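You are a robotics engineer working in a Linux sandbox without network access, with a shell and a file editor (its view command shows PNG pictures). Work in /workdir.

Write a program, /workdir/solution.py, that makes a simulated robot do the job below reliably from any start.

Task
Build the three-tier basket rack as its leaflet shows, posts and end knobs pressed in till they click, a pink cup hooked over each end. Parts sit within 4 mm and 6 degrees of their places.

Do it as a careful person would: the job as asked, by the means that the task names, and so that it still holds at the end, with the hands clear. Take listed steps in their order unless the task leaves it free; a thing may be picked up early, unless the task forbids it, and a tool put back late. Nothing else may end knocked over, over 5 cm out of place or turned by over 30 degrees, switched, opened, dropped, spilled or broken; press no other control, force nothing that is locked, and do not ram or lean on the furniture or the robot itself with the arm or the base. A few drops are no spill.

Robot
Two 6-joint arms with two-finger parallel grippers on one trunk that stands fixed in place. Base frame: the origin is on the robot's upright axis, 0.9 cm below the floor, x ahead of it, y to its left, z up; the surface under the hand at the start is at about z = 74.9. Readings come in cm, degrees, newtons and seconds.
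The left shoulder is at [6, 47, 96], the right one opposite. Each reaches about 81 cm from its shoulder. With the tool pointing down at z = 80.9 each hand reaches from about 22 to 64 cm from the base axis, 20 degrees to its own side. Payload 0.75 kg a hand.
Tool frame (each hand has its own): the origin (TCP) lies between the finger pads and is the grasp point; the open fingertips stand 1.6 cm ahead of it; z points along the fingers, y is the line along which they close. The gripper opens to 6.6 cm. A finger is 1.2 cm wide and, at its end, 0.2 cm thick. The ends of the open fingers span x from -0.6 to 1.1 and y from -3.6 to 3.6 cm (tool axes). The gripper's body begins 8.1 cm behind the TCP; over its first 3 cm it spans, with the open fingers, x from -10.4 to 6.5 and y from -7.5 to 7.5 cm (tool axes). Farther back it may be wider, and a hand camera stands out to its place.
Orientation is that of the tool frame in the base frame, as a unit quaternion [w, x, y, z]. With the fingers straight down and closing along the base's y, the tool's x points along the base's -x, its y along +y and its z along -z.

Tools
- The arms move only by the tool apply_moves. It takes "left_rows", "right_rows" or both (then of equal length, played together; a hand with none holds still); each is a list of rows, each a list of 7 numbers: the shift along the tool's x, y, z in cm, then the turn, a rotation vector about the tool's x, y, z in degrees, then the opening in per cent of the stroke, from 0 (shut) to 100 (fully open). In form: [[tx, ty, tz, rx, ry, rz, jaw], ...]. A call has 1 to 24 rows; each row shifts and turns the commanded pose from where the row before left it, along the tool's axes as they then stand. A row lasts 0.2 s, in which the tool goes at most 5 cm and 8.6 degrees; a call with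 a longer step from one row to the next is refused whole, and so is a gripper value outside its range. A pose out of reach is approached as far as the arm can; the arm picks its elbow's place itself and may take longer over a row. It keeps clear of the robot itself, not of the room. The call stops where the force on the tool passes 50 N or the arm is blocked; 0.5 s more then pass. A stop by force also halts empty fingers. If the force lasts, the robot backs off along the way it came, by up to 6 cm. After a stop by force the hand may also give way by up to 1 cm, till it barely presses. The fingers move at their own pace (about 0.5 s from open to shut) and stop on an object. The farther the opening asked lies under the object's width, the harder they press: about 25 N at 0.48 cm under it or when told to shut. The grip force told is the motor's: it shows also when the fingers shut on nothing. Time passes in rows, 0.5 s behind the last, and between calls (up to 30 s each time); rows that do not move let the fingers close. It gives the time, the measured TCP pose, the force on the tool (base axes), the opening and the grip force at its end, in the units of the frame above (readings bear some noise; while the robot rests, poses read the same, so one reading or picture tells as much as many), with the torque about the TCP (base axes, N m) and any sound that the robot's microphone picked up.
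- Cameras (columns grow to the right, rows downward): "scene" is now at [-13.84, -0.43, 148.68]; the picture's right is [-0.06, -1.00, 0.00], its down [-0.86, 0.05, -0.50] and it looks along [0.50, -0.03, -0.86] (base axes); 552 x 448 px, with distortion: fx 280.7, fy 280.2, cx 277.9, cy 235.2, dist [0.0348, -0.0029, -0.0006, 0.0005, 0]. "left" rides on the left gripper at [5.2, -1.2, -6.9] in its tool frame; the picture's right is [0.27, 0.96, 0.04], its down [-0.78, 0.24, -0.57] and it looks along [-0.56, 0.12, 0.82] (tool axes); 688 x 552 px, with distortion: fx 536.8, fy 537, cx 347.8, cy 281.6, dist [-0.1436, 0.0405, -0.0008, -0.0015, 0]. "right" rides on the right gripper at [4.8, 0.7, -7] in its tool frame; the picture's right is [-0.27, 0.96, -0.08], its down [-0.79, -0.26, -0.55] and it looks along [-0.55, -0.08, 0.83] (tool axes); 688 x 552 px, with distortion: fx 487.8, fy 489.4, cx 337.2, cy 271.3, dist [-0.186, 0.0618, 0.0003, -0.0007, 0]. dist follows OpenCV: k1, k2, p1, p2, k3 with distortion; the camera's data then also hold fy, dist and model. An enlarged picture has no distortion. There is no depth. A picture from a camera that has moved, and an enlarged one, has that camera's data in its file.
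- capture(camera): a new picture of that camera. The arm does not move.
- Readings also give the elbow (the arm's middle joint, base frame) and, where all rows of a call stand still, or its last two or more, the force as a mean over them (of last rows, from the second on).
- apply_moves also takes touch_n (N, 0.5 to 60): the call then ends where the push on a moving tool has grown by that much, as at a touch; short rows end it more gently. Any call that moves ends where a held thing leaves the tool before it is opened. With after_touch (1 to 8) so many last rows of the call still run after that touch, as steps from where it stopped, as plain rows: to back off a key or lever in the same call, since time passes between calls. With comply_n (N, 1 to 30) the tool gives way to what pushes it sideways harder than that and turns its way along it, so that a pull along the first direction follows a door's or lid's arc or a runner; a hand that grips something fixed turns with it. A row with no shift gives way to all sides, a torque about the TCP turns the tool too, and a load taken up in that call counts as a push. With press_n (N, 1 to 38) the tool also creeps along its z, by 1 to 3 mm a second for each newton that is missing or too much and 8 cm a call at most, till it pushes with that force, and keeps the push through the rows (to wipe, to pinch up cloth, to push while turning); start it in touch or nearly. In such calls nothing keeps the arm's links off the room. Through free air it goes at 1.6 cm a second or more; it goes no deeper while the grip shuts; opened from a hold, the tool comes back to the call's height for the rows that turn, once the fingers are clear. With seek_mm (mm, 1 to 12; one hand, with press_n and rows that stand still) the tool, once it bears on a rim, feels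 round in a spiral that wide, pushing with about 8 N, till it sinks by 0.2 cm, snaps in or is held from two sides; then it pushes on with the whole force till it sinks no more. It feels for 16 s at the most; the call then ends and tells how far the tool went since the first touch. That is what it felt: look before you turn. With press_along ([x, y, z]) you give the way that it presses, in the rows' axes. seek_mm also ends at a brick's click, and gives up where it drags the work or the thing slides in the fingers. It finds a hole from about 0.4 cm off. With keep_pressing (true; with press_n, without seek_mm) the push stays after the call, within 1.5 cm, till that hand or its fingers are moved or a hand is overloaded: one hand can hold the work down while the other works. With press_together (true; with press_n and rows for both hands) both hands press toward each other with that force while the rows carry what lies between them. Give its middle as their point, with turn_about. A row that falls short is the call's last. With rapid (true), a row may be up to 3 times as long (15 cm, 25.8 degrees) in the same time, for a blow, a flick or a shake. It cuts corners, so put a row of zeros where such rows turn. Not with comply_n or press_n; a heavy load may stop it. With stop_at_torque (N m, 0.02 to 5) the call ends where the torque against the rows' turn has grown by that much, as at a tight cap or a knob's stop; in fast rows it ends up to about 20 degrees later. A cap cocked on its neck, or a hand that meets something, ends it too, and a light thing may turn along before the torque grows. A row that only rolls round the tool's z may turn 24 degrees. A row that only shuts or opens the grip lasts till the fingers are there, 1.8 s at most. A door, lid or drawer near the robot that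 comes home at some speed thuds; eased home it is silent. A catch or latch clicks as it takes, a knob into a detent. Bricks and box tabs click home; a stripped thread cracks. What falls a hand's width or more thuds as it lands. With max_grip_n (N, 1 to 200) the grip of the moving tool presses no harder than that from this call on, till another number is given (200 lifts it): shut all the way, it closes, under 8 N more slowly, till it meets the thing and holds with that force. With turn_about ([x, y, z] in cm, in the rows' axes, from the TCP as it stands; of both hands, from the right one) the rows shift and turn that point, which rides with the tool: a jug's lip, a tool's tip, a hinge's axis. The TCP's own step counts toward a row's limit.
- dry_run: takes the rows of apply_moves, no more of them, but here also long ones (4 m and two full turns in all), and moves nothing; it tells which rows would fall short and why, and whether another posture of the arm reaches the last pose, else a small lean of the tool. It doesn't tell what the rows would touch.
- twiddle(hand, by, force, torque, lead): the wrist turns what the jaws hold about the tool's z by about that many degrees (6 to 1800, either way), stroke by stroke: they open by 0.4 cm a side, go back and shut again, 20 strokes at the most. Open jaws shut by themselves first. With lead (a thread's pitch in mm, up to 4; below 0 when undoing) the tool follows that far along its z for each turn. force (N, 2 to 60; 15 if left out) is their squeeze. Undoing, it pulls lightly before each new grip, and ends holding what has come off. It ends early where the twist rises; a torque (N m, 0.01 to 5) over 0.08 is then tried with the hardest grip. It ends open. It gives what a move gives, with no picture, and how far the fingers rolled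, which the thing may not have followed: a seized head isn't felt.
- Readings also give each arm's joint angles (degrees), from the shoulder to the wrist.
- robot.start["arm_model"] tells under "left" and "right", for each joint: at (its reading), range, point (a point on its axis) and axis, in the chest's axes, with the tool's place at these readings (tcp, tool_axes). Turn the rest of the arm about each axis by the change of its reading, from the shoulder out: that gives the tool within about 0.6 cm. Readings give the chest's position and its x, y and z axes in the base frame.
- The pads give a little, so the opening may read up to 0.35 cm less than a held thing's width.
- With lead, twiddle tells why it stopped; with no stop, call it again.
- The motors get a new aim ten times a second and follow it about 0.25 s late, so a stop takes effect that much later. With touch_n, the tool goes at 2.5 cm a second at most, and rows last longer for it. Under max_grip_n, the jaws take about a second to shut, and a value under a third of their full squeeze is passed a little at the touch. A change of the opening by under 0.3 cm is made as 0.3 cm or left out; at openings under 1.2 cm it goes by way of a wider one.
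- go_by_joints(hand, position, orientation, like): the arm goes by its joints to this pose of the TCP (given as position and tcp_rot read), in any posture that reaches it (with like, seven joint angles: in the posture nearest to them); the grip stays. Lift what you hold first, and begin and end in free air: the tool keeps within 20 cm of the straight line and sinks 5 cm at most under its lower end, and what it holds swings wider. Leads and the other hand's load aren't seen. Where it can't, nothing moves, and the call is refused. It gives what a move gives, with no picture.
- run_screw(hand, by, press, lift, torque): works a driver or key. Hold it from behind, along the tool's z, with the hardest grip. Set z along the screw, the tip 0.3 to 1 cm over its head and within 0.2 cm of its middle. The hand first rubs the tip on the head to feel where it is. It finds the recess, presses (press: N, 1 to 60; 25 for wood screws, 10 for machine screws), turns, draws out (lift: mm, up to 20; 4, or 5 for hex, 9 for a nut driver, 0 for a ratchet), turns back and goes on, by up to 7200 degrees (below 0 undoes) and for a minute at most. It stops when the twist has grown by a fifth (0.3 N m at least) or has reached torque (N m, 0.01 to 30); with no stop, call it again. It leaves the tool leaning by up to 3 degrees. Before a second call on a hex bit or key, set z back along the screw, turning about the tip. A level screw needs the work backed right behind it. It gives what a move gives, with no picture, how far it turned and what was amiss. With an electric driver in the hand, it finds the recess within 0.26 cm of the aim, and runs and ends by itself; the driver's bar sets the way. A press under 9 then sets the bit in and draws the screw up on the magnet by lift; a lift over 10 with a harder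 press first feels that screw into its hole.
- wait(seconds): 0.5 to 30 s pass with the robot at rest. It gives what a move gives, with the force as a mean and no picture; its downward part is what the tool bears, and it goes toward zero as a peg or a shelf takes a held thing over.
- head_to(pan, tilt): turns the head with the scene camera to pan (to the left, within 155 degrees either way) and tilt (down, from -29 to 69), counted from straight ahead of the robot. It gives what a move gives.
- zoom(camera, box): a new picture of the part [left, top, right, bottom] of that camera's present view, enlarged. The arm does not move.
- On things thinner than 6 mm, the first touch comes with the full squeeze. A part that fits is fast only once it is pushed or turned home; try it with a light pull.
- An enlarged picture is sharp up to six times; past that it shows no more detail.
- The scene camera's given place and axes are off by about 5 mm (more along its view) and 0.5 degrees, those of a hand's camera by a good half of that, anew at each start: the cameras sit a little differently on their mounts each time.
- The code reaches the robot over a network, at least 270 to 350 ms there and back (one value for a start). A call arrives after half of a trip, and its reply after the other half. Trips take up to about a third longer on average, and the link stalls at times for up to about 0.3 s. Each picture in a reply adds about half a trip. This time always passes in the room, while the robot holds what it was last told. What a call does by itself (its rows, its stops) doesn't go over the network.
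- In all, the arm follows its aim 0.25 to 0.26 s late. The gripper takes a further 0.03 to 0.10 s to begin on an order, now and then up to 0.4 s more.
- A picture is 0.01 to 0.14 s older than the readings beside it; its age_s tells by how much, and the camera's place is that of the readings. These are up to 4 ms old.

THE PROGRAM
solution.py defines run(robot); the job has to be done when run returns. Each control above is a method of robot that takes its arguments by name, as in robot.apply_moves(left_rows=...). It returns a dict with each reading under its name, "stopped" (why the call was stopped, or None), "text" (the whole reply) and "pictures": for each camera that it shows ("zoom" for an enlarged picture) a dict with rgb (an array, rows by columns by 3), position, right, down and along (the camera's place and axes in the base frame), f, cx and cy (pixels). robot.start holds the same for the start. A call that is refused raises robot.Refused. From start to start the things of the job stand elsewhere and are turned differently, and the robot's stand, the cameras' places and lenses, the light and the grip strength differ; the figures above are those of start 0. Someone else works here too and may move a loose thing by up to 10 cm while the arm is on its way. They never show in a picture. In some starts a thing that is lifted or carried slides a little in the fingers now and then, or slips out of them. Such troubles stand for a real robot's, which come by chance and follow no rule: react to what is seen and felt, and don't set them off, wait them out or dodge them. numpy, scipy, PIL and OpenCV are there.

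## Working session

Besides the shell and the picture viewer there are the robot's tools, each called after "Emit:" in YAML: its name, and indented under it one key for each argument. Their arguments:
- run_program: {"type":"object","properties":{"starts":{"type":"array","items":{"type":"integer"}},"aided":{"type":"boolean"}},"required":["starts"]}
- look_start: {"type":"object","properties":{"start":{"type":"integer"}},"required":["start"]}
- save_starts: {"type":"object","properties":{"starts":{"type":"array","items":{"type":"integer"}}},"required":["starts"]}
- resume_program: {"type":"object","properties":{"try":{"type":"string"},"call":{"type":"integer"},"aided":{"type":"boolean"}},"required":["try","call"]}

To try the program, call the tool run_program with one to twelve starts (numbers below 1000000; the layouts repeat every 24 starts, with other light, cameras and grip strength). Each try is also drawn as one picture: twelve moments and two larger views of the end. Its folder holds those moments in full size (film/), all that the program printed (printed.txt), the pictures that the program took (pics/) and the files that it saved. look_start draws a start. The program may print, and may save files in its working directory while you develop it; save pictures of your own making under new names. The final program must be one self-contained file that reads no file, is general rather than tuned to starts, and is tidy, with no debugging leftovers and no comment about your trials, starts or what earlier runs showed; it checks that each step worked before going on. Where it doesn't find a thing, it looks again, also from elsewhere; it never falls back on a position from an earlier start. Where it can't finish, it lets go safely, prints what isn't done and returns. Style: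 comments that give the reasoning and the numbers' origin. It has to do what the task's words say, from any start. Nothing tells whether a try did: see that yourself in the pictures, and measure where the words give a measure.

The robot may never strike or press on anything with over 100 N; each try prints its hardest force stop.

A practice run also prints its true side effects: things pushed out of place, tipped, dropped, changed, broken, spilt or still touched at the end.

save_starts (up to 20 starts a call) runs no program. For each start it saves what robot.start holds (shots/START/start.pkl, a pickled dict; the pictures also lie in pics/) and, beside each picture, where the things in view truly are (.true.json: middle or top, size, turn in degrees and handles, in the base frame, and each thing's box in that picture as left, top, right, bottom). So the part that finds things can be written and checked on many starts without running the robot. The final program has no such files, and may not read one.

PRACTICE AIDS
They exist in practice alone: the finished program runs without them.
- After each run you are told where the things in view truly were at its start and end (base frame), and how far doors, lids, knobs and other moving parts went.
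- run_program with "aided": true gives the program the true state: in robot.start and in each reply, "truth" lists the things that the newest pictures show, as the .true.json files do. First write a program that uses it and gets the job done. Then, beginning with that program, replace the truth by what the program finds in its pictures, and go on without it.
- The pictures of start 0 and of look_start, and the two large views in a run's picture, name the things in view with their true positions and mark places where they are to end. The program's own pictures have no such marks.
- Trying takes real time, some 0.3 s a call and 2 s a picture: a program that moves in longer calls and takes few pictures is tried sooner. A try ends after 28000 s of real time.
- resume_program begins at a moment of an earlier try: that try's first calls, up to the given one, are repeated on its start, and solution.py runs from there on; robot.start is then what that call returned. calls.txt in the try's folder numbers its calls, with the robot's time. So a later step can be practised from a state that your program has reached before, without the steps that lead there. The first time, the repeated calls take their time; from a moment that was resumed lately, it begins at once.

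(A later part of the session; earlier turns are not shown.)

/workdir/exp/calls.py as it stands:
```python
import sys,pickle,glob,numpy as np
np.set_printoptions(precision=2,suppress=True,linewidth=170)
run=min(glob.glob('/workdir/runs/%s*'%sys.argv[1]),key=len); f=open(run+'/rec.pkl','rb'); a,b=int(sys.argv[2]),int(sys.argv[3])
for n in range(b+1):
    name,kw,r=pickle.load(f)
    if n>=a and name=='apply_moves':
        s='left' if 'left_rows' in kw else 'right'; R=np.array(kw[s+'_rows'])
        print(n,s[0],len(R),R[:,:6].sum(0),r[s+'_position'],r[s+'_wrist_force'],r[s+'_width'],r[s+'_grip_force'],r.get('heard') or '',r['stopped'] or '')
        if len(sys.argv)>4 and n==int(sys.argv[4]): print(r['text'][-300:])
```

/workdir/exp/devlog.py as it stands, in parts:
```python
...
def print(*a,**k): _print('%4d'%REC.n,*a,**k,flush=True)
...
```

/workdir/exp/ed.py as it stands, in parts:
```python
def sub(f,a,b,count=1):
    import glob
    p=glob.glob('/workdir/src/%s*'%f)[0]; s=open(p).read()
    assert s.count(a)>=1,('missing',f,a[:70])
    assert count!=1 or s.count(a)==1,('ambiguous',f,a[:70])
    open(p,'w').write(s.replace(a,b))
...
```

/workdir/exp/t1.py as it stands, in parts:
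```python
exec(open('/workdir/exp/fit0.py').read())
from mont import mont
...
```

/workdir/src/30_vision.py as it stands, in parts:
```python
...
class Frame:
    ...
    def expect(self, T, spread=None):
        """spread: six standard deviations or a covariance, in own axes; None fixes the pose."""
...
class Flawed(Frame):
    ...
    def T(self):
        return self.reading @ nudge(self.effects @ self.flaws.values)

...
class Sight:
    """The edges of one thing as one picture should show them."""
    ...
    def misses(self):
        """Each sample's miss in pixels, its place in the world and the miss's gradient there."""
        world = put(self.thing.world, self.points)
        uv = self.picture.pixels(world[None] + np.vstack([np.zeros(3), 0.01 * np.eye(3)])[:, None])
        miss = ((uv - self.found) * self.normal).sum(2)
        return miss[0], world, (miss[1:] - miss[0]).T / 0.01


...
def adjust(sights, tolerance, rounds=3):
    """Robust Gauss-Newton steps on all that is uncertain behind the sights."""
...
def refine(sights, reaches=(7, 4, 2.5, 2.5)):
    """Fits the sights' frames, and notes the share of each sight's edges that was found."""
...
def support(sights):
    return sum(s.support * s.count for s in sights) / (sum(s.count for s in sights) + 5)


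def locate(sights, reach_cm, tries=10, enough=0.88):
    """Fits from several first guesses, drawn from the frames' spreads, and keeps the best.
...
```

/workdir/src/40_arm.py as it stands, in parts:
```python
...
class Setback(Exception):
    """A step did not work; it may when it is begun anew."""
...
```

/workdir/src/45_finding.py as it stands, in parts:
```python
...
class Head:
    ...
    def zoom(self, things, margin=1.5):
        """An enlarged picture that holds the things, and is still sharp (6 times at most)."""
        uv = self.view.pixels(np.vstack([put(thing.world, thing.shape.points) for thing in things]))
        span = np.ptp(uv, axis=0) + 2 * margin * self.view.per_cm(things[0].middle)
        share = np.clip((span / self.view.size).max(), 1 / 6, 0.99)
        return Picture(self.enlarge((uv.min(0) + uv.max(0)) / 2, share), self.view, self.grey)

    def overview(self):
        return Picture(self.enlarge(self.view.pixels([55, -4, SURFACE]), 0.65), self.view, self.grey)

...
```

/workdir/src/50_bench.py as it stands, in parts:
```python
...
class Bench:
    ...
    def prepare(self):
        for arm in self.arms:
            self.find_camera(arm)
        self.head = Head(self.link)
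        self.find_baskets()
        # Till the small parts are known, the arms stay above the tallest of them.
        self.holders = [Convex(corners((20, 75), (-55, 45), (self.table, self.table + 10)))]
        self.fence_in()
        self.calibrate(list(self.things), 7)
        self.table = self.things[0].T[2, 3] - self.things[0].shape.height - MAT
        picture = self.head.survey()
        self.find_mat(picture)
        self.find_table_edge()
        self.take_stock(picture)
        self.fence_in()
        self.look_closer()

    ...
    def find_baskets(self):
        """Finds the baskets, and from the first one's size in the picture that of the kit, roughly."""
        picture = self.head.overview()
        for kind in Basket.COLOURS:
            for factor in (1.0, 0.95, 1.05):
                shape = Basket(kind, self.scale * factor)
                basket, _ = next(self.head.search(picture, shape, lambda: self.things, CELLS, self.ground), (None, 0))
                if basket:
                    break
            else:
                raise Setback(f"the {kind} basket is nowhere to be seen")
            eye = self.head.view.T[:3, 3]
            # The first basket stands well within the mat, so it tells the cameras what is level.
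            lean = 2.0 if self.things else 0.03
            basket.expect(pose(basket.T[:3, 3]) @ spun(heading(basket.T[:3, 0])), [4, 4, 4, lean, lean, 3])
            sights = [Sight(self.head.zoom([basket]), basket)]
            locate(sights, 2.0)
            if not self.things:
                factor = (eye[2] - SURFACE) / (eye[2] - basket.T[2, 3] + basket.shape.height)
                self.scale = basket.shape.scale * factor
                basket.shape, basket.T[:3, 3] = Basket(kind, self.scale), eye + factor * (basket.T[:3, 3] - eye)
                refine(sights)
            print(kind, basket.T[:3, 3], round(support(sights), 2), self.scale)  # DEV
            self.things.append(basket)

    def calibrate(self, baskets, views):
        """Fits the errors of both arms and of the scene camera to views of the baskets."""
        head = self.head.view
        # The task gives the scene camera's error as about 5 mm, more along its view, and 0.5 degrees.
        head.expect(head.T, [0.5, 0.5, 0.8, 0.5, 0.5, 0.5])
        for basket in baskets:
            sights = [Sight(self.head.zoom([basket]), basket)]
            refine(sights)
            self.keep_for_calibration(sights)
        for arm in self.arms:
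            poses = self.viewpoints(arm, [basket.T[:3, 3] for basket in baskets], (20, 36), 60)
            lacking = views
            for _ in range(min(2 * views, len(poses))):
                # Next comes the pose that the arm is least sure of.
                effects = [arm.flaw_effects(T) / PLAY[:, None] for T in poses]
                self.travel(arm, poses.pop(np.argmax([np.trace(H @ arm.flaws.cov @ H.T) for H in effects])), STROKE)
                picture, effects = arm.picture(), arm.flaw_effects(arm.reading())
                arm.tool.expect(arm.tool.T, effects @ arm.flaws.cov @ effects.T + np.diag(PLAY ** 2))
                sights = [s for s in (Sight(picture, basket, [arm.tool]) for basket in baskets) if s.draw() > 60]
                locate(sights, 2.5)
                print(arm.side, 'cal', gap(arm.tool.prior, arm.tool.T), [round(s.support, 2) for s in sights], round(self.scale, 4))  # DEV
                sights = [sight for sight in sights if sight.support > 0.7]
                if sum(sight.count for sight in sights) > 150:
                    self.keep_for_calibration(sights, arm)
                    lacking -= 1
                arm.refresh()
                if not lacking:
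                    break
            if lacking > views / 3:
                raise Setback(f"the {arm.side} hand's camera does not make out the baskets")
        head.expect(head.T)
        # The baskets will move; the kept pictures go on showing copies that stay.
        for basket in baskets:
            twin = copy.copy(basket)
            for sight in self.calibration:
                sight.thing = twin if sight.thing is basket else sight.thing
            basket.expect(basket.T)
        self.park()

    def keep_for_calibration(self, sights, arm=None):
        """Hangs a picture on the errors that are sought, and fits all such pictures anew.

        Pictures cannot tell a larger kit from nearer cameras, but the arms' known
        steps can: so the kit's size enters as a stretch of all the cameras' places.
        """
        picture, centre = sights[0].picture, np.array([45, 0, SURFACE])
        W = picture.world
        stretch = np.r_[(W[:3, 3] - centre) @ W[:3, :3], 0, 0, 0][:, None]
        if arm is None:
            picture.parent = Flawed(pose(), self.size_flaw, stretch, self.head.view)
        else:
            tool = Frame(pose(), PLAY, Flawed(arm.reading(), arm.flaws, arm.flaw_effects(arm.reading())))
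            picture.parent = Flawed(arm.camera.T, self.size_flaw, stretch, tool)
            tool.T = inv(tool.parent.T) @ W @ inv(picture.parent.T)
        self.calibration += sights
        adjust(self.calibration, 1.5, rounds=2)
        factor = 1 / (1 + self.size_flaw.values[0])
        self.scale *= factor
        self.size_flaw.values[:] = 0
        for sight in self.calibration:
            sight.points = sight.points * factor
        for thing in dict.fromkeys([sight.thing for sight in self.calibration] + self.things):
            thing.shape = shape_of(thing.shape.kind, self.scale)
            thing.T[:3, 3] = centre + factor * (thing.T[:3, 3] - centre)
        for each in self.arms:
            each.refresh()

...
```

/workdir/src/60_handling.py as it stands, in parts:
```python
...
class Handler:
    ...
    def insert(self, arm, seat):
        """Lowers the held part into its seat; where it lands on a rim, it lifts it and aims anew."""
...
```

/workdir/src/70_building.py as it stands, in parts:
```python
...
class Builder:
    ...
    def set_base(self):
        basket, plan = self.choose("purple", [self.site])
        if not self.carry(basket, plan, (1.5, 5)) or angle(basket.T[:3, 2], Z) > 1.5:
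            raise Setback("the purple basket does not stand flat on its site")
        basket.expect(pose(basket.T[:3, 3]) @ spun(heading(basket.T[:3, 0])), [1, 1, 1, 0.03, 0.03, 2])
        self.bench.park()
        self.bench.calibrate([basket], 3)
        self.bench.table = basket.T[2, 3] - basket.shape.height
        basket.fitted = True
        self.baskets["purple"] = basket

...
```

```bash
cd /workdir && cat src/40_arm.py
```

```text
# ----------------------------------------------------------------------------
# The robot: its link and its arms.
# ----------------------------------------------------------------------------

STROKE = 6.6
# Lengths and limits (less a margin) of the arm that robot.start["arm_model"] describes.
# Its upper arm is cranked, so the elbow is straight at a reading of CRANK.
UPPER_ARM, FOREARM, HAND, CRANK = 30.59, 30.0, 20.0, 11.31
JOINT_LOW = np.array([-120, -70, 0, -100, 14, -168])
JOINT_HIGH = np.array([120, 66, 160, 100, 120, 168])
# Farther from the shoulder the wrist has so little lever on the elbow that the
# elbow's friction alone reads as a force near the robot's stop at 50 N.
WRIST_REACH = 58.3
DOWN = np.diag([-1.0, 1.0, -1.0])
# What may be off in an arm, and by how much (degrees or cm): each joint's zero, the
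# shoulder's place, the two long links, the lean of the base, and the tool's own pose.
FLAW_SPREAD = np.array([1, 0.6, 0.6, 2.5, 1.5, 2] + [0.4] * 3 + [0.1] * 2 + [0.3] * 2 + [0.2] * 3 + [0.5] * 3)
# What those flaws leave unexplained of the tool's pose.
PLAY = np.array([0.04, 0.04, 0.04, 0.12, 0.12, 0.12])
# How far each joint trails its aim by friction (degrees, at 50 cm of reach) and how stiff
# it is (N m per radian), as its readings show when it goes to and fro and when it presses.
FRICTION = np.array([0.12, 1.05, 0.4, 0.15, 0.2, 0.2])
STIFFNESS = np.array([43, 230, 200, 12, 32, 12])


class Setback(Exception):
    """A step did not work; it may when it is begun anew."""


class Link:
    """The robot, with its latest readings and, by ear, the number of push fits that are home."""

    def __init__(self, robot):
        self.robot, self.state = robot, robot.start
        self.clicks = 0

    def call(self, name, **arguments):
        try:
            reply = getattr(self.robot, name)(**arguments)
        except self.robot.Refused as refusal:
            raise Setback(f"{name} was refused: {refusal}") from None
        if "left_position" in reply:
            self.state = reply
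        heard = str(reply.get("heard"))
        self.clicks += heard.count("snap") + heard.count("click") - heard.count("pop")
        return reply


class Arm:
    """One arm. Poses are true ones in the world unless they are called readings or aims."""

    def __init__(self, link, side):
        self.link, self.side = link, side
        start = link.robot.start
        self.sign = 1 if side == "left" else -1
        self.shoulder = np.array(start["arm_model"][side]["point"][1]) + start["chest position"]
        self.aim, self.opening = self.reading(), STROKE
        self.slack, self.astray = np.zeros(6), True
        self.grey = None
        self.flaws = Flaws(FLAW_SPREAD)
        self.tool = Thing(Fingers(self.width), self.aim)
        self.camera = Picture(start["pictures"][side])
        self.camera.parent = self.tool
        # The task gives the hand cameras' error as some 3 mm and 0.3 degrees.
        self.camera.expect(inv(self.aim) @ self.camera.T, [0.2, 0.2, 0.3, 0.25, 0.25, 0.3])
        lens = put(self.camera.T, -1.2 * Z)
        self.body = Thing(Shape("hand", 1.0, [
            corners((-3.4, 3.4), (-7.5, 7.5), (-11.1, -8.1)), corners((-11.2, -3), (-2.4, 2.4), (-14.5, -9.5)),
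            corners((-3.3, 3.3), (-3.3, 3.3), (-23, -11)), put(self.camera.T, corners((-1, 1), (-1, 1), (-2.2, -0.2)))
        ], []), pose(), parent=self.tool)
        self.body_balls = np.array([[x, y, -9.6, 1.8] for x in (-1.7, 1.7) for y in (-6, -3, 0, 3, 6)]
                                   + [[0, 0, z, 3.4] for z in (-13.5, -17, -20)]
                                   + [[-8.4, 0, -11.9, 3.3], [*lens, 1.7]])
        self.finger_cloud = Fingers(1.0).cloud
        self.home = pose([28, 44 * self.sign, 113], DOWN)
        self.held = None
        self.refresh()

    # --- readings

    def reading(self):
        w, x, y, z = self.link.state[self.side + "_tcp_rot"]
        return pose(self.link.state[self.side + "_position"], Rotation.from_quat([x, y, z, w]).as_matrix())

    @property
    def width(self):
        return self.link.state[self.side + "_width"]

    @property
    def force(self):
        return np.array(self.link.state[self.side + "_wrist_force"])

    @property
    def lead(self):
        """How far the aim lies above the tool; it shrinks when the tool meets something below."""
        return self.aim[2, 3] - self.reading()[2, 3]

    @property
    def at_home(self):
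        return norm((self.aim - self.home)[:3, 3]) < 3

    def refresh(self):
        self.tool.shape = Fingers(self.width)
        self.tool.expect(self.corrected(self.reading()))

    # --- kinematics: waist, shoulder, elbow, forearm roll, wrist pitch, wrist roll

    def stretch(self, T):
        return norm(T[:3, 3] - HAND * T[:3, 2] - self.shoulder)

    def joints(self, T):
        wrist = T[:3, 3] - HAND * T[:3, 2] - self.shoulder
        bend = np.arccos(np.clip((wrist @ wrist - UPPER_ARM ** 2 - FOREARM ** 2) / (2 * UPPER_ARM * FOREARM), -1, 1))
        lean = (np.arctan2(norm(wrist[:2]), wrist[2])
                - np.arctan2(FOREARM * np.sin(bend), UPPER_ARM + FOREARM * np.cos(bend)))
        M = (turn(Z * heading(wrist)) @ turn(Y * np.degrees(lean + bend))).T @ T[:3, :3]
        hand = np.degrees([np.arctan2(M[1, 2], M[0, 2]), np.arccos(np.clip(M[2, 2], -1, 1)),
                           np.arctan2(M[2, 1], -M[2, 0])])
        return np.r_[heading(wrist), np.degrees(lean) - CRANK, np.degrees(bend) + CRANK, hand]

    def links(self, q):
        """The tool's pose at joint angles q, and a point and the axis of each joint."""
        waist = turn(Z * q[0])
        forearm = waist @ turn(Y * (q[1] + q[2]))
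        rolled = forearm @ turn(Z * q[3])
        R = rolled @ turn(Y * q[4]) @ turn(Z * q[5])
        elbow = self.shoulder + UPPER_ARM * (waist @ turn(Y * (q[1] + CRANK)))[:, 2]
        wrist = elbow + FOREARM * forearm[:, 2]
        points = np.array([self.shoulder, self.shoulder, elbow, wrist, wrist, wrist])
        axes = np.array([Z, waist[:, 1], waist[:, 1], forearm[:, 2], rolled[:, 1], R[:, 2]])
        return pose(wrist + HAND * R[:, 2], R), points, axes

    def flaw_effects(self, reading):
        """How each flaw of the arm (see FLAW_SPREAD) moves the tool off its reading, in the tool's axes."""
        q = self.joints(reading)
        T, points, axes = self.links(q)
        p, R = T[:3, 3], T[:3, :3]
        joint = np.c_[np.radians(np.cross(axes, p - points)), axes]
        shifts = np.vstack([np.eye(3), unit(np.diff(points[1:4], axis=0))])
        world = np.vstack([joint, np.c_[shifts, np.zeros((5, 3))],
                           np.c_[np.radians(np.cross([X, Y], p - self.shoulder)), [X, Y]]])
        return np.c_[np.c_[world[:, :3] @ R, world[:, 3:] @ R].T, np.eye(6)]

    def corrected(self, reading):
        return reading @ nudge(self.flaw_effects(reading) @ self.flaws.values)

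    def reading_for(self, T):
        reading = T
        for _ in range(3):
            reading = T @ inv(nudge(self.flaw_effects(reading) @ self.flaws.values))
        return reading

    def strain(self, T):
        """0 for a pose that the arm takes with ease, up to about 1 at its limits, infinite beyond."""
        if self.stretch(T) > WRIST_REACH + 2 or T[2, 2] > 0.2:
            return np.inf
        reading = T @ inv(nudge(self.flaw_effects(T) @ self.flaws.values))
        q = self.joints(reading)
        room = min((q - JOINT_LOW).min() / 15, (JOINT_HIGH - q).min() / 15, (WRIST_REACH - self.stretch(reading)) / 4)
        return np.inf if room < 0 else max(0.0, 1 - room) ** 2

    def balls(self, T, width):
        """Balls (x, y, z, radius) that cover the fingers, the hand and the forearm at tool pose T."""
        fingers = self.finger_cloud + np.sign(self.finger_cloud[:, 1:2]) * Y * (width - 1.0) / 2
        elbow, wrist = self.links(self.joints(T))[1][2:4]
        return np.vstack([np.c_[put(T, fingers), np.zeros(len(fingers))],
                          np.c_[put(T, self.body_balls[:, :3]), self.body_balls[:, 3]],
                          np.c_[np.linspace(elbow, wrist, 7), np.full(7, 4.5)]])

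    def forearm(self):
        elbow, wrist = self.links(self.joints(self.tool.T))[1][2:4]
        tube = lathe([(3.5, 0), (3.5, FOREARM)])
        return Thing(Shape("forearm", 1.0, [tube], []), pose(elbow, swing(Z, wrist - elbow)))

    # --- motion

    def friction(self):
        """The shoulder's friction grows with the lever of the arm's weight."""
        return FRICTION * [1, norm((self.aim[:3, 3] - self.shoulder)[:2]) / 50, 1, 1, 1, 1]

    def trail(self, aims):
        """The poses that the tool takes on its way through the aims, rather too low than too high.

        Joints that lift the arm trail by their friction and sag by as much again.
        """
        q = self.joints(self.reading())
        for aim in aims:
            wanted, reach = self.joints(aim), norm((aim[:3, 3] - self.shoulder)[:2])
            q = np.clip(q, wanted, wanted + [0, 0.5 + reach / 20, 1.2, 0, 0.8, 0])
            yield self.corrected(self.links(q)[0])

    def play(self, aims, opening=None, rest=1):
        """Sends the arm through a list of aims, one row each; rest rows stand still at the end."""
        if opening is not None:
            self.opening = float(np.clip(opening, 0, STROKE))
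        aims = list(aims)
        aims += [aims[-1] if aims else self.aim] * rest
        for first in range(0, len(aims), 24):
            part = [self.aim] + aims[first:first + 24]
            rows = [[float(v) for v in gap(a, b)] + [100 * self.opening / STROKE] for a, b in zip(part, part[1:])]
            reply = self.link.call("apply_moves", **{self.side + "_rows": rows})
            for change in np.diff([self.joints(aim) for aim in part], axis=0):
                self.slack = np.clip(self.slack + change, -self.friction(), self.friction())
            self.aim = self.reading() if reply["stopped"] else part[-1]
            self.astray |= bool(reply["stopped"]) or "out of reach" in reply["text"]
            if "out of reach" in reply["text"]: print('   SHORT', reply["text"].split("arm can:")[1][:130])  # DEV
            self.refresh()
            if reply["stopped"]:
                raise Setback(f"the {self.side} arm was stopped: {reply['stopped']}")

    def resync(self):
        """Makes the robot's commanded pose, which no reading tells, the pose that is read."""
        if self.astray:
            reading = self.reading()
            x, y, z, w = Rotation.from_matrix(reading[:3, :3]).as_quat().tolist()
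            with contextlib.suppress(Setback):
                self.link.call("go_by_joints", hand=self.side, position=reading[:3, 3].tolist(),
                               orientation=[w, x, y, z])
                self.aim, self.slack, self.astray = reading, np.zeros(6), False
                self.refresh()

    def steer(self, goal, pace=1.0, push=0.0):
        """Goes straight to the goal, and adds push newtons to its downward push there.

        The aims keep their present lead over the readings. A joint that has to
        turn the other way first gets its aim across its band of friction, or it
        would start late and the tool would swerve.
        """
        now, wanted = self.reading(), self.reading_for(goal)
        q = self.joints(now)
        change = self.joints(wanted) - q
        lead = self.joints(self.aim) - q
        lead += (self.friction() * np.sign(change) - self.slack) * np.minimum(abs(change) / 0.8, 1)
        _, points, axes = self.links(q)
        lead += np.degrees(np.cross(axes, (now[:3, 3] - points) / 100) @ (-push * Z) / STIFFNESS)
        aims = [self.links(self.joints(T) + lead)[0] for T in between(now, wanted, pace)]
        self.play(between(self.aim, aims[0], 4.0) + aims[1:])

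    def sweep(self, readings, pace=4.0):
        """Aims through the readings, straight in the joints."""
        aims = []
        for a, b in zip(readings, readings[1:]):
            qa, qb = self.joints(a), self.joints(b)
            count = 1
            while True:
                leg = [self.links(qa + (qb - qa) * t)[0] for t in np.linspace(0, 1, count + 1)]
                steps = np.array([gap(c, d) for c, d in zip(leg, leg[1:])])
                excess = max(norm(steps[:, :3], axis=1).max() / pace, norm(steps[:, 3:], axis=1).max() / 8)
                if excess <= 1:
                    break
                count = int(count * excess) + 1
            aims += leg[1:]
        return aims

    def picture(self):
        """A picture from the hand's camera, which hangs on the tool's frame as it is now."""
        return Picture(self.link.call("capture", camera=self.side)["pictures"][self.side], self.camera, self.grey)
```

```bash
cd /workdir && sed -n 60,255p src/20_shapes.py
```

```text
        self.borders.append((points, along, np.cross(along, Z), blunt))

    def edges(self, eye):
        out = []
        for points, along, outward, blunt in self.borders:
            keep = ((eye - points)[:, 2] > 0.5) & ~(blunt & (((eye - points) * outward).sum(1) > 0))
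            out.append((points[keep], along[keep], outward[keep]))
        for piece in self.outlined:
            local = (piece.points - eye) @ swing(Z, unit(piece.centre - eye) + [1e-6, 0, 0])
            flat = (1000 * local[:, :2] / np.maximum(local[:, 2:], 0.2)).astype(np.float32)
            order = cv2.convexHull(flat, returnPoints=False).ravel()
            points, along = strokes(piece.points[np.r_[order, order[0]]], self.spacing)
            outward = unit(np.cross(along, points - eye))
            outward[((points - piece.centre) * outward).sum(1) < 0] *= -1
            # Where pieces overlap in the picture there is little contrast.
            others = [other for other in self.outlined if other is not piece]
            keep = ~hidden(others, eye, eye + 3 * (points - eye), 0.02)
            out.append((points[keep], along[keep], outward[keep]))
        return tuple(np.vstack(column) for column in zip(*out))


def pinch(point, across, tilt, ahead=0.0):
    """The tool's pose that closes along across on a point that lies so far ahead of the TCP.

    Untilted, it points down. The middle of the pads lies 3 mm to the TCP's +x.
    """
    R = turn(across * tilt) @ np.c_[np.cross(across, -Z), across, -Z]
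    return pose(np.asarray(point) - R @ [0.3, 0, ahead], R)


def wall_grips(spots, scale, depth):
    """Grips, each with a cost, on a thin wall at spots (cost, point on its top edge, its normal)."""
    return [(cost + (tilt / 60) ** 2, pinch(np.multiply(point, scale) - depth * Z, side * normal, tilt, 0.5))
            for cost, point, normal in spots for side in (1, -1) for tilt in range(-48, 49, 8)]


def lathe(profile):
    return np.vstack([ring(radius, z) for radius, z in profile])


class Basket(Shape):
    """Origin in the middle of the top, x along the long walls."""

    COLOURS = {"purple": (110, 105, 180), "green": (60, 140, 105), "blue": (65, 125, 175)}
    SOCKETS = [(10, 7), (-10, 7), (-10, -7), (10, -7)]
    SLOTS = (-3.33, 3.33)
    DEPTH = 3.65

    def __init__(self, kind, scale):
        height = 4.8 if kind == "purple" else 4.0
        pieces = [corners((-10, 10), (-7, 7), (-4.0, -3.75))]
        pieces += [corners((-9, 9), (y - 0.15, y + 0.15), (-4, 0)) for y in (-7, 7)]
        pieces += [corners((x - 0.15, x + 0.15), (-6, 6), (-4, 0)) for x in (-10, 10)]
        pieces += [np.vstack([ring(1.25, z, 12, at) for z in (0, -height)]) for at in self.SOCKETS]
        pieces += [corners((x - 0.5, x + 0.5), (6.2 * side, 6.9 * side), (-4, -0.1))
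                   for x in self.SLOTS for side in (-1, 1)]
        super().__init__(kind, scale, pieces, [])
        self.tint = tint_of(self.COLOURS[kind])
        self.height, self.girth = height * scale, 0.3 * scale
        self.sockets = np.c_[self.SOCKETS, np.zeros(4)] * scale
        for at in self.SOCKETS:
            self.border(ring(1.25, 0, 48, at), 0.25, closed=True)
            self.border(ring(0.75, -0.05, 48, at)[::-1], 0.3, closed=True)
        for side in (-1, 1):
            for face in (-1, 1):
                ends = side * face * np.array([1, -1])
                self.border([(8.6 * e, side * (7 + 0.15 * face), 0) for e in ends], 0.45)
                self.border([(side * (10 + 0.15 * face), -5.6 * e, 0) for e in ends], 0.45)

    def grips(self):
        """The nearer to the middle the less it droops; the ribs on the long walls are left free."""
        return wall_grips([((x / 8) ** 2, (x, 7, 0), Y) for x in (-6, 0, 6)]
                          + [(0.2 + (y / 8) ** 2, (10, y, 0), X) for y in (-4, -2, 0, 2, 4)], self.scale, 1.4)


class Divider(Shape):
    """Origin in the middle, x along its length, z up."""

    tint = tint_of((165, 150, 45))
    spacing = 0.25

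    def __init__(self, scale):
        plate = corners((-6.8, 6.8), (-0.15, 0.15), (-1.9, 1.9))
        super().__init__("divider", scale, [plate], [plate])
        self.girth = 0.3 * scale

    def edges(self, eye):
        """Before another divider only its brighter top face stands out, so that face's near border counts too."""
        side = np.sign(eye[1])
        self.borders = []
        if abs(eye[1]) > self.girth:
            self.border([(6.8 * side, 0.15 * side, 1.9), (-6.8 * side, 0.15 * side, 1.9)], 0.4)
        return super().edges(eye)

    def grips(self):
        return wall_grips([((x / 6) ** 2, (x, 0, 1.9), Y) for x in (0, 2, 4)], self.scale, 0.55)

    def buried(self, points):
        return (points[:, 2] < -0.7) & (abs(points[:, 0]) < 4.5)


class Pegged(Shape):
    """A post or a knob. Origin where it bears on the socket, the peg below it."""

    PEG = [(0.55, -1.4), (0.7, -1.2), (0.7, 0.1)]
    LENGTHS = {"long post": 7.0, "short post": 4.8}
    turns = range(0, 360, 15)

    def __init__(self, kind, scale):
        if kind == "knob":
            length = 2.0
            profiles = [[(1.25, 0), (1.25, 1.05), (1.16, 1.5), (0.8, 1.83), (0.1, 2.0)]]
        else:
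            length = self.LENGTHS[kind]
            profiles = [[(1.2, 0), (1.2, 0.3), (1.0, 0.5)], [(1.01, 0.1), (1.01, length)],
                        [(0.7, length - 0.1), (0.7, length + 1.0), (0.43, length + 1.4)]]
        pieces = [lathe(profile) for profile in [self.PEG] + profiles]
        super().__init__(kind, scale, pieces, pieces)
        self.spacing = 0.12 if kind == "knob" else 0.18
        self.length = length * scale
        self.girth = (2.5 if kind == "knob" else 2.0) * scale

    def buried(self, points):
        return points[:, 2] < -0.01

    def grips(self):
        """From above on a standing one; one that lies leaves room only for the fingers' very ends."""
        if self.kind == "knob":
            spots = [(0.0, 0.95, 0.9), (0.1, 0.85, 1.15), (0.15, 1.15, 1.05)]
        else:
            spots = [(0.0, self.length - 1.4, 0.5), (0.2, self.length - 1.6, 1.1), (0.3, self.length - 2.8, 1.1)]
        return [(cost + min((tilt / 70) ** 2, abs(tilt) / 100), pinch([0, 0, z], Y, tilt, ahead))
                for cost, z, ahead in spots for tilt in range(-128, 129, 8)]


def rounded(a, b, radius, z):
    """A rectangle with round corners, from its +x side round against the clock."""
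    return np.array([np.array([sx * (a - radius), sy * (b - radius), z]) + radius * toward(90 * k + step)
                     for k, (sx, sy) in enumerate([(1, 1), (-1, 1), (-1, -1), (1, -1)])
                     for step in (0, 30, 60, 90)])


class Cup(Shape):
    """Origin in the middle of the rim, the hook toward +x."""

    tint = tint_of((165, 90, 120))
    spacing = 0.3
    turns = (0,)

    def __init__(self, scale):
        pieces = [corners((x - 0.1, x + 0.1), (-4.0, 4.0), (-5.1, 0)) for x in (-2.3, 2.3)]
        pieces += [corners((-2.2, 2.2), (y - 0.1, y + 0.1), (-5.1, 0)) for y in (-4.1, 4.1)]
        pieces += [corners((-2.1, 2.1), (-3.9, 3.9), (-5.2, -5.0)), corners((2.2, 3.2), (-2.5, 2.5), (0.07, 0.27)),
                   corners((3.0, 3.2), (-2.5, 2.5), (-1.4, 0.27))]
        body = np.vstack([rounded(2.4, 4.2, 0.58, z) for z in (0, -4.9)] + [rounded(2.15, 3.95, 0.4, -5.2)])
        super().__init__("cup", scale, pieces, [body, pieces[-1]])
        self.girth = 0.19 * scale
        for inset, way in ((0.0, 1), (0.19, -1)):
            a = 2.4 - inset
            rim = np.vstack([(a, 2.5, 0), rounded(a, 4.2 - inset, 0.58 - inset, 0), (a, -2.5, 0)])
            self.border(rim[::way], 0.25, blunt=True)
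        self.border([(3.18, -2.5, 0.27), (3.18, 2.5, 0.27), (2.2, 2.5, 0.27), (2.2, -2.5, 0.27)], 0.2, closed=True)

    def grips(self):
        return wall_grips([(0.0, (-2.3, 0, 0), X)] + [(0.1, (-2.3, y, 0), X) for y in (-2, 2)]
                          + [(0.15, (x, y, 0), Y) for x in (-0.6, 0) for y in (-4.1, 4.1)], self.scale, 1.0)


class Fingers(Shape):
    """The two black fingers at an opening, in the tool's axes."""

    tint = np.float32([-0.45, -0.45, -0.45])
    spacing = 0.14

    def __init__(self, width):
        blade = np.vstack([corners((0.02, 1.0), (-0.09, 0.07), [1.6]), corners((-2.09, 2.21), (0.49, 2.67), [-4.4])])
        root = np.vstack([corners((-1.8, 2.0), (0.4, 2.3), [-3.4]), corners((-2.6, 3.1), (0.5, 3.0), (-4.9, -6.2)),
                          corners((-2.0, 2.0), (0.5, 2.7), [-8.1])])
        pieces = [(points + Y * width / 2) * [1, side, 1] for points in (blade, root) for side in (-1, 1)]
        super().__init__("fingers", 1.0, pieces, pieces[:2])

    def edges(self, eye):
        edges = super().edges(eye)
        return tuple(column[edges[0][:, 2] > -2.8] for column in edges)


class Verge(Shape):
    """A straight edge along y, where the bright table (on its -x side) ends."""

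    tint = np.float32([0.45, 0.45, 0.45])

    def __init__(self, length):
        super().__init__("verge", 1.0, [corners((-1, 1), (-length / 2, length / 2), (-0.1, 0))], [])
        self.border([(0, -length / 2, 0), (0, length / 2, 0)], length / 150)
```

```bash
cd /workdir && cat exp/ed.py && cat > /tmp/p.py <<'E'
import sys; sys.path.insert(0,'/workdir/exp')
from ed import *
sub('50','''        self.find_baskets()
''','''        sights = self.find_baskets()
''')
sub('50','self.calibrate(list(self.things), 7)','self.calibrate(sights, 7)')
sub('50','''        """Finds the baskets, and from the first one's size in the picture that of the kit, roughly."""
        picture = self.head.overview()
''','''        """Gives a sight of each basket, and finds from the first one's size that of the kit, roughly."""
        picture, sights = self.head.overview(), []
''')
sub('50','''            sights = [Sight(self.head.zoom([basket]), basket)]
            locate(sights, 2.0)
''','''            sights.append(Sight(self.head.zoom([basket]), basket))
            locate(sights[-1:], 2.0)
''')
sub('50','''                refine(sights)
            print(kind, basket.T[:3, 3], round(support(sights), 2), self.scale)  # DEV
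            self.things.append(basket)

    def calibrate(self, baskets, views):
        """Fits the errors of both arms and of the scene camera to views of the baskets."""
        head = self.head.view
''','''                refine(sights)
                basket.prior[:3, 3] = basket.T[:3, 3]
            print(kind, basket.T[:3, 3], round(sights[-1].support, 2), self.scale)  # DEV
            self.things.append(basket)
        return sights

    def calibrate(self, overhead, views):
        """Fits the errors of the scene camera and the arms to its sights of baskets and to their views of them."""
        head, baskets = self.head.view, [sight.thing for sight in overhead]
''')
sub('50','''        for basket in baskets:
            sights = [Sight(self.head.zoom([basket]), basket)]
            refine(sights)
            self.keep_for_calibration(sights)
''','''        for sight in overhead:
            self.keep_for_calibration([sight])
        self.fit_errors(50.0)
''')
sub('50','''                    self.keep_for_calibration(sights, arm)
''','''                    self.keep_for_calibration(sights, arm)
                    self.fit_errors(1.5)
''')
sub('50','''        """Hangs a picture on the errors that are sought, and fits all such pictures anew.
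''','''        """Hangs a picture on the errors that are sought.
''')
sub('50','''        self.calibration += sights
        adjust(self.calibration, 1.5, rounds=2)
''','''        self.calibration += sights

    def fit_errors(self, tolerance):
        adjust(self.calibration, tolerance, rounds=2)
''')
sub('70','''        self.bench.calibrate([basket], 3)
''','''        sights = self.bench.sights([self.bench.head.zoom([basket])], [basket])
        locate(sights, 1.0)
        if support(sights) < 0.6:
            raise Setback("the purple basket is not seen on its site")
        self.bench.calibrate(sights, 3)
''')
sub('50','''        head.expect(head.T)
        # The baskets''','''        head.expect(head.T)
        print('calibrated', round(self.scale, 4), [round(float(np.median(abs(s.misses()[0]))), 1) for s in self.calibration])  # DEV
        # The baskets''')
E
python3 /tmp/p.py; exp/lg 016_start13 96 125; echo; exp/lg 016_start4 150 170
```

```text
def sub(f,a,b,count=1):
    import glob
    p=glob.glob('/workdir/src/%s*'%f)[0]; s=open(p).read()
    assert s.count(a)>=1,('missing',f,a[:70])
    assert count!=1 or s.count(a)==1,('ambiguous',f,a[:70])
    open(p,'w').write(s.replace(a,b))
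def cut(f,a,b,new=''):
    """replace from the start of a up to (not including) b; b=None: to the end"""
    import glob
    p=glob.glob('/workdir/src/%s*'%f)[0]; s=open(p).read()
    assert s.count(a)==1,('start',f,a[:70],s.count(a))
    i=s.index(a); j=len(s) if b is None else s.index(b,i+1)
    open(p,'w').write(s[:i]+new+s[j:])
 100 at pick [0.11 0.01 0.02] [0.09 0.11 0.02] [2.1 -2.8 4.7]
 101 shut 2.09 2.31
 102 lifted [-0.17 0.26 1.56] [-0.86 0.12 0.2] [-0.7 0.6 -8.2]
 106 held [0. 0.02 -0.15 1.03 2.44 0.52] [(0.96, 80), (0.17, 32)]
 106 held [0.01 0.03 -0.15 1.84 2.63 1.53] [(0.97, 80), (0.23, 36)]
 109 aligned 2 [0.09 0.38] -0.18 [0.8 0.3 6.7]
 110 down [0.22 -0.06] 0.02 4.8 0
 111 down [0.17 -0.08] -0.4 21.9 0
 112 Setback: the left arm was stopped: stopped in row 1 (left hand): the force on the tool passed its limit at 50 N (the readings are from after the 
 112 lost knob [30.74 33.51 75.82]
 122 ? knob 1.0 [30.88 33.5 76.07] 78

 150 seen [-0.98 -0.01 0.05] [-0.06 0.19 4.85] [(0.98, 93), (0.63, 59)]
 155 at pick [-0.02 -0.12 0.1] [-0.09 -0.03 0.03] [-8.1 9.7 3.9]
 156 shut 2.36 2.62
 157 lifted [-0.11 0.07 1.86] [-0.03 -0.43 0.6] [0.9 -1.9 -8.3]
 162 held [-0.01 -0.19 -0.07 -0.34 -0.07 -0.52] [(0.98, 66), (0.19, 65)]
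 162 held [0.11 0.04 1.6 -0.78 5.48 2.68] [(0.49, 62), (1.0, 46)]
 165 Setback: the left arm was stopped: stopped in row 3 (left hand): the force on the tool passed its limit at 60 N (the readings are from after the 
 170 held [0.04 -0.06 -0.26 -1.54 -2.15 -0.29] [(0.46, 61), (0.98, 58)]
 170 held [0.05 -0.07 -0.27 -1.31 -3.88 1.27] [(0.47, 79), (0.98, 58)]
```

```bash
cd /workdir && python3 exp/calls.py 016_start13 104 113; exp/lg 016_start13 85 100; python3 exp/calls.py 016_start4 160 166; grep -h -A1 -B3 "down.* [12][0-9]\.[0-9] [0-9]*$" runs/016_start*/log.txt | grep down | awk '{print $(NF-1)}' | sort -n | tail -30 | tr '\n' ' '
```

```text
104 l 15 [ 4.07 25.97  2.74 -2.58  4.79 70.72] [31.51, 32.92, 82.18] [1.5, -2.2, 7.4] 2.07 33.3  
107 l 5 [-0.19  0.28  3.71 -0.09 -0.91  2.42] [31.98, 32.8, 78.41] [3.6, 0.1, 5.9] 2.07 33.3  
108 l 3 [ 0.24 -0.23  0.75 -0.    0.27 -0.  ] [31.63, 32.84, 77.7] [4.1, -1.4, 6.0] 2.07 32.8  
109 l 2 [-0.15  0.08  0.34 -0.07  0.02  0.01] [31.58, 32.86, 77.29] [0.8, 0.3, 6.7] 2.07 32.3  
110 l 2 [-0.16  0.1   0.42 -0.05 -0.04  0.03] [31.46, 32.86, 76.85] [-8.5, 4.7, 11.5] 2.07 32.5  
111 l 3 [-0.2   0.2   0.44 -0.04 -0.06  0.01] [31.51, 32.85, 76.83] [-17.8, 9.3, 28.6] 2.07 33.0  
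112 l 3 [0. 0. 0. 0. 0. 0.] [31.53, 32.81, 76.56] [3.9, -1.3, 4.8] 3.89 0.0  stopped in row 1 (left hand): the force on the tool passed its limit at 50 N (the readings are from after the stop); the commanded pose is now the measured one
 91 studied [31.6 2.24 76.07] 95 26 0.94 0 3
 91 site [27.14 2. 79.39] strip 19.9 spare 4.6
 91 TAKE knob t=205.9 left cost 3.23 open 3.6 tilt 4 [31.6 2.24 76.07] -> [30.7 33.73 76.2] [-60. 44. 79. 1. 54. -87.]
 95 seen [0.02 -0.04 0.07] [0.61 -0.08 2.63] [(0.92, 101), (1.0, 96)]
 100 at pick [0.11 0.01 0.02] [0.09 0.11 0.02] [2.1 -2.8 4.7]
160 l 7 [-2.52  0.06 11.54  1.12  2.11 -7.46] [29.81, 32.54, 81.67] [2.2, 0.1, 5.6] 2.36 32.9  
163 l 7 [-2.59  0.62  4.72  4.18  1.83  1.94] [30.23, 32.73, 76.6] [-8.0, 4.7, 16.3] 2.36 32.6  
164 l 3 [-0.13  0.    1.03  0.01  0.21 -0.01] [30.28, 32.73, 76.55] [-4.7, 3.1, 43.9] 2.36 32.4  
165 l 4 [-0.23  0.    1.27 -0.02  0.17 -0.03] [30.3, 32.66, 76.6] [3.2, -3.1, 6.3] 2.38 33.5  stopped in row 3 (left hand): the force on the tool passed its limit at 60 N (the readings are from after the stop); the commanded pose is now the measured one
13.2 13.7 13.8 14.0 14.3 14.3 14.6 14.6 14.9 15.3 15.4 16.1 16.3 17.0 17.4 17.5 18.0 18.0 18.4 19.7 20.0 21.5 21.8 21.9 22.5 24.2 24.5 25.8 26.6 28.8 
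```

```bash
cd /workdir && exp/lg 016_start1 355 392; echo; exp/lg 016_start7 332 362 | cut -c1-130
```

```text
 359 rack [-0.03 0.01 -0.04] [(0.93, 68), (0.84, 223)]
 359 seated True [0.03 0.01 0.11 0.23 -0.43 0.] [(1.0, 30), (1.0, 64)]
 364 PRESS right [66. 18. 98. 0. 64. 6.] [0.03 0.03 0.25]
 366 press [0.02 0.04 0.26] -0.95 [-2.3 -0.6 20.] 3
 367 press [0.01 -0. 0.26] -1.35 [-4.8 -9. 18.5] 3
 368 press [0.02 -0.04 0.24] -1.78 [-6.4 -12. 21.] 3
 369 press [0.02 -0.03 0.23] -2.23 [-6.3 -10. 23.7] 3
 370 press [0.03 -0.04 0.23] -2.7 [-3.3 -5.5 29.9] 3
 371 press [0.03 -0.03 0.23] -3.15 [-1.4 1.1 37.] 3
 372 press [0.04 -0.05 0.23] -3.6 [-4.3 -3.4 37.5] 3
 373 press [0.04 -0.05 0.23] -4.05 [-1.2 -1.4 42.6] 3
 377 rack [-0.18 0.03 0.07] [(0.89, 312)]
 377 Setback: the long post did not click
 383 TAKE long post t=808.0 left cost 0.22 open 4.0 tilt 24 [42.48 15.94 80.69] -> [36.25 -7.45 79.35] [-37. 24. 107. -18. 28. 36.]
 387 seen [-0.02 0.02 0.] [-0.12 0.04 2.95] [(1.0, 53), (0.99, 87)]

 336 PRESS right [55. 31. 79. 0. 70. -5.] [-0.01 0.07 0.32]
 338 press [0. 0.08 0.32] -1.09 [8.1 11.4 19.7] 2
 339 press [0.01 0.07 0.31] -1.6 [2.4 5.1 19.8] 2
 340 press [-0.05 -0.15 0.27] -2.11 [-6.6 -7.1 18.6] 2
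 341 press [-0.03 -0.11 0.26] -2.67 [-5.3 -5.5 24.4] 2
 342 press [-0. -0.11 0.28] -3.31 [1.9 5.4 35.9] 2
 343 press [-0. -0.11 0.28] -3.9 [-3.8 -4.1 35.1] 2
 344 press [0.01 -0.1 0.27] -4.48 [4.9 6.6 45.8] 2
 348 rack [-0.34 0.13 -0.22] [(0.88, 285)]
 348 Setback: the long post did not click
 354 lost knob [40.12 -7.51 77.04]
 354 ? knob 1.0 [40.4 -7.01 76.97] 0
 354 TAKE long post t=817.4 left cost 0.39 open 3.9 tilt 32 [40.43 24.25 79.95] -> [20.3 -8.52 78.72] [-34. 46. 71. 1. 95. 1.]
 358 seen [-0.02 0.01 0.02] [0.12 -0.3 -0.23] [(0.47, 38), (1.0, 97)]
```

```bash
cd /workdir && python3 exp/calls.py 016_start1 360 366; python3 exp/calls.py 016_start7 332 337; grep -h "PRESS" runs/016_start*/log.txt | awk '{print $NF}' | tr -d ']' | sort -n | awk '{a[NR]=$1} END{print a[1],a[int(NR/4)],a[int(NR/2)],a[int(3*NR/4)],a[NR]}'; for s in 0 1 3 5 7 8 9 10 12 13 19; do echo -n "$s: "; grep -h -A1 PRESS runs/016_start$s/log.txt | grep " press" | sed 's/\[ */[/' | awk '{printf "%s ",$5}' ; echo; done
```

```text
360 l 21 [ 25.44  54.33 -20.35 -14.    21.46 -70.13] [28.33, 44.42, 113.0] [9.1, -1.3, 5.6] 3.96 0.0  
361 r 14 [-14.94  34.82  20.94   1.24   2.4  -58.54] [22.52, -9.35, 92.71] [-5.2, -14.4, -0.6] 0.0 25.7  
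362 r 4 [-0.33 -0.13  3.2   0.08  0.07 -0.1 ] [22.84, -8.59, 89.84] [1.8, 2.9, 6.0] 0.0 26.2  
363 r 2 [ 0.09 -0.09  0.31 -0.02 -0.27  0.21] [22.86, -8.55, 89.59] [0.3, 2.8, 6.8] 0.0 26.1  
364 r 2 [ 0.12 -0.08  0.14  0.09 -0.38  0.58] [22.87, -8.68, 89.24] [4.8, 13.3, 11.9] 0.0 26.1 snap 
365 r 3 [ 0.05 -0.02  0.68  0.07  0.13 -0.44] [22.87, -8.68, 89.25] [0.8, 2.7, 18.9] 0.0 25.4  
366 r 2 [ 0.17 -0.07  0.34  0.18  1.16 -0.17] [22.87, -8.67, 89.24] [-2.3, -0.6, 20.0] 0.0 25.9  
332 l 20 [ 27.92  44.25 -26.34 -14.17  25.18 -53.94] [28.67, 43.51, 112.38] [7.5, -2.4, 4.1] 3.9 0.1  
333 r 15 [-24.69  31.15  21.79  -0.31   1.62 -58.99] [33.67, -7.39, 91.95] [-9.2, -13.2, 0.4] 0.0 17.2  
334 r 4 [-0.09 -0.06  3.26  0.27  0.29 -0.29] [33.87, -6.9, 89.14] [1.3, 1.2, 4.9] 0.0 17.9  
335 r 2 [-0.08 -0.02 -0.19 -0.04 -1.17  0.31] [33.98, -6.75, 88.79] [9.9, 13.1, 9.4] 0.0 17.8  
336 r 2 [ 0.2  -0.01  0.14 -0.11  0.5   0.27] [33.89, -6.82, 88.69] [7.1, 9.7, 7.0] 0.0 18.2 snap 
337 r 3 [ 0.03 -0.09  0.95  0.03  0.34  0.05] [33.93, -6.78, 88.69] [6.2, 9.8, 17.1] 0.0 18.1  
 0.36 0.44 0.54 0.67
0: 0.31] 0.36] 0.37] 0.34] 0.35] 0.35] 0.37] 0.36] 0.35] 0.37] 0.42] 0.4 
1: 0.26] 0.28] -0.24] 0.01] 0.37] -0.18] 0.35] 
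3: 0.35] 0.35] 0.36] 0.36] 0.37] 0.4 0.41] 0.45] 0.41] 0.4 0.27] 
5: 0.29] 0.38] 0.37] 0.32] 0.33] 0.37] 
7: 0.21] 0.32] 0.33] 0.38] 0.5 0.53] 0.38] 
8: 0.27] 0.21] 0.41] 0.35] 0.32] 
9: 0.32] 0.29] 0.38] 0.35] 0.35] 0.26] 0.34] 0.38] 0.42] 
10: 0.3 0.15] 0.14] 0.32] 0.35] 0.33] 0.21] 0.17] 0.27] 0.17] 0.28] 0.27] 
12: 0.35] 0.35] 0.36] 0.37] 0.39] 0.42] 0.39] 0.48] 0.39] 0.42] 0.41] 
13: 0.3 0.25] 0.35] 0.39] 0.39] 0.41] 
19: 0.23] 0.28] 0.42] 0.46] 
```

```bash
cd /workdir && exp/lg 016_start10 380 400 'down|held|rack' | cut -c1-150; echo; exp/lg 016_start10 744 765 'down|held|rack'| cut -c1-150; echo; exp/lg 016_start5 358 380 'down|held|rack'| cut -c1-150; for s in 3 8 10 12; do echo $s; grep -B2 -A4 "knob is not where" runs/016_start$s/log.txt | cut -c1-130; done
```

```text
 380 press [-0.06 -0.13 0.3] -0.91 [4.6 -6.6 16.9] 0
 381 press [-0.19 -0.09 0.29] -1.41 [0.2 -1.1 18.7] 0
 382 press [-0.14 0.01 0.17] -1.76 [5.5 -6. 25.8] 1
 384 TAKE long post t=1022.9 left cost 0.19 open 4.1 tilt 8 [39.91 19.65 80.35] -> [19.26 11.9 79.16] [-39. 23. 104. -1. 45. 7.]
 388 seen [-0.37 -0.13 0.34] [-0.36 -1.05 -0.16] [(0.32, 103), (0.67, 106)]
 388 lost long post [39.91 19.65 80.35]
 388 Setback: the long post is not where it was
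 397 ? long post 0.97 [46.6 26.05 80.44] 0
 397 TAKE long post t=1040.5 left cost 0.21 open 4.1 tilt 24 [41.92 14.98 80.55] -> [35.37 -7.32 79.16] [-38. 24. 106. -19. 29. 37.]

 744 press [-0.21 -0.04 0.09] -2.47 [-4.2 -11.1 22.5] 7
 746 TAKE short post t=1701.1 left cost 0.36 open 4.1 tilt 32 [46.76 26.05 79.24] -> [34.83 -7.29 90.42] [-14. 39. 87. -33. 68. 124.]
 751 seen [0.08 0.03 0.13] [-0.31 -0.28 0.16] [(0.21, 71), (0.26, 94)]
 751 lost short post [46.76 26.05 79.24]
 751 Setback: the short post is not where it was
 760 ? short post 1.0 [41.69 20.41 79.3] 0
 760 TAKE short post t=1722.1 left cost 0.36 open 4.1 tilt 32 [41.69 20.41 79.3] -> [34.83 -7.29 90.42] [-24. 38. 90. -32. 68. 126.]
 764 seen [0.05 -0. -0.01] [0.09 -0.21 2.71] [(0.97, 72), (1.0, 92)]

 358 PRESS left [-66. 13. 106. 0. 61. -6.] [0.07 0.06 0.39]
 361 TAKE long post t=1004.3 left cost 0.00 open 4.0 tilt 0 [45.21 12. 80.61] -> [35.5 12.43 79.23] [-42. 43. 69. 0. 68. -24.]
 365 seen [0.15 -0.08 -0.12] [0.41 -0.06 -1.36] [(0.24, 98), (0.68, 112)]
 365 lost long post [45.21 12. 80.61]
 365 Setback: the long post is not where it was
 374 ? long post 0.97 [52.35 22.62 80.58] 0
 374 TAKE long post t=1020.6 left cost 0.02 open 4.0 tilt 8 [52.25 17.43 80.64] -> [35.5 12.43 79.23] [-32. 42. 70. -2. 60. 15.]
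 378 seen [0.02 0.02 0.01] [0.01 0.05 -0.1] [(1.0, 108), (1.0, 100)]
3
 858    seen [ 1.94 -0.9  -0.29] [ -4.53  -0.03 -17.77] [(0.35, 84), (0.54, 44)]
 858    lost knob [32.34 33.41 75.21]
 858 Setback: the knob is not where it was
 867    ? knob 1.0 [35.13 31.13 74.67] 72
 871 studied [35.17 31.21 74.57] 95 -41 0.97 0 3
 871 TAKE knob t=1717.6 left cost 1.36 open 3.7 tilt 31 [35.17 31.21 74.57] -> [20.76 11.08 96.76] [-33.  41.  97.   7.  73.   4.]
 875    seen [ 0.02  0.03 -0.06] [-2.33 -0.69  2.62] [(0.75, 100), (0.83, 95)]
8
 792    seen [ 0.09 -1.19  0.6 ] [-10.54  10.47   2.34] [(0.04, 86), (0.4, 55)]
 792    lost knob [ 35.31 -28.87  74.87]
 792 Setback: the knob is not where it was
 801    ? knob 1.0 [ 31.16 -25.86  74.15] 92
 806 studied [ 31.07 -25.83  74.36] 95 -35 0.98 0 3
 806 TAKE knob t=1630.8 right cost 1.31 open 3.7 tilt 31 [ 31.07 -25.83  74.36] -> [35.44 -7.62 96.94] [  24.   34.  112.   29.   
 810    seen [-0.    0.01 -0.05] [3.08 0.47 1.08] [(0.91, 100), (0.9, 96)]
10
 924    seen [-0.02 -0.01  0.15] [-1.85  2.7   3.72] [(0.08, 91), (0.2, 74)]
 924    lost knob [29.1  33.62 75.79]
 924 Setback: the knob is not where it was
 933    ? knob 1.0 [27.97 41.2  75.72] 95
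 938 studied [28.11 41.35 75.47] 96 -83 0.96 0 3
 938 TAKE knob t=2074.9 left cost 1.15 open 3.9 tilt 32 [28.11 41.35 75.47] -> [32.82 12.61 99.49] [-38.  24. 135.  34.  48.  16.]
 943    seen [ 0.   -0.03  0.23] [ 1.56 -0.17 10.94] [(0.92, 121)]
12
 895    seen [-0.34 -0.02 -0.49] [  8.84 -34.12  -1.39] [(0.25, 105), (0.18, 112)]
 895    lost knob [23.42 33.24 75.51]
 895 Setback: the knob is not where it was
 904    ? knob 1.0 [33.04 35.14 76.03] 150
 909 studied [33.12 35.25 75.92] 149 -166 0.97 0 3
 909 TAKE knob t=1673.7 left cost 3.60 open 3.9 tilt 23 [33.12 35.25 75.92] -> [23.81 32.98 75.54] [ -39.   19.  139.   53.   29. 
 913    seen [-0.09 -0.04  0.15] [ 0.74 -0.16  1.07] [(0.97, 115), (0.6, 60)]
```

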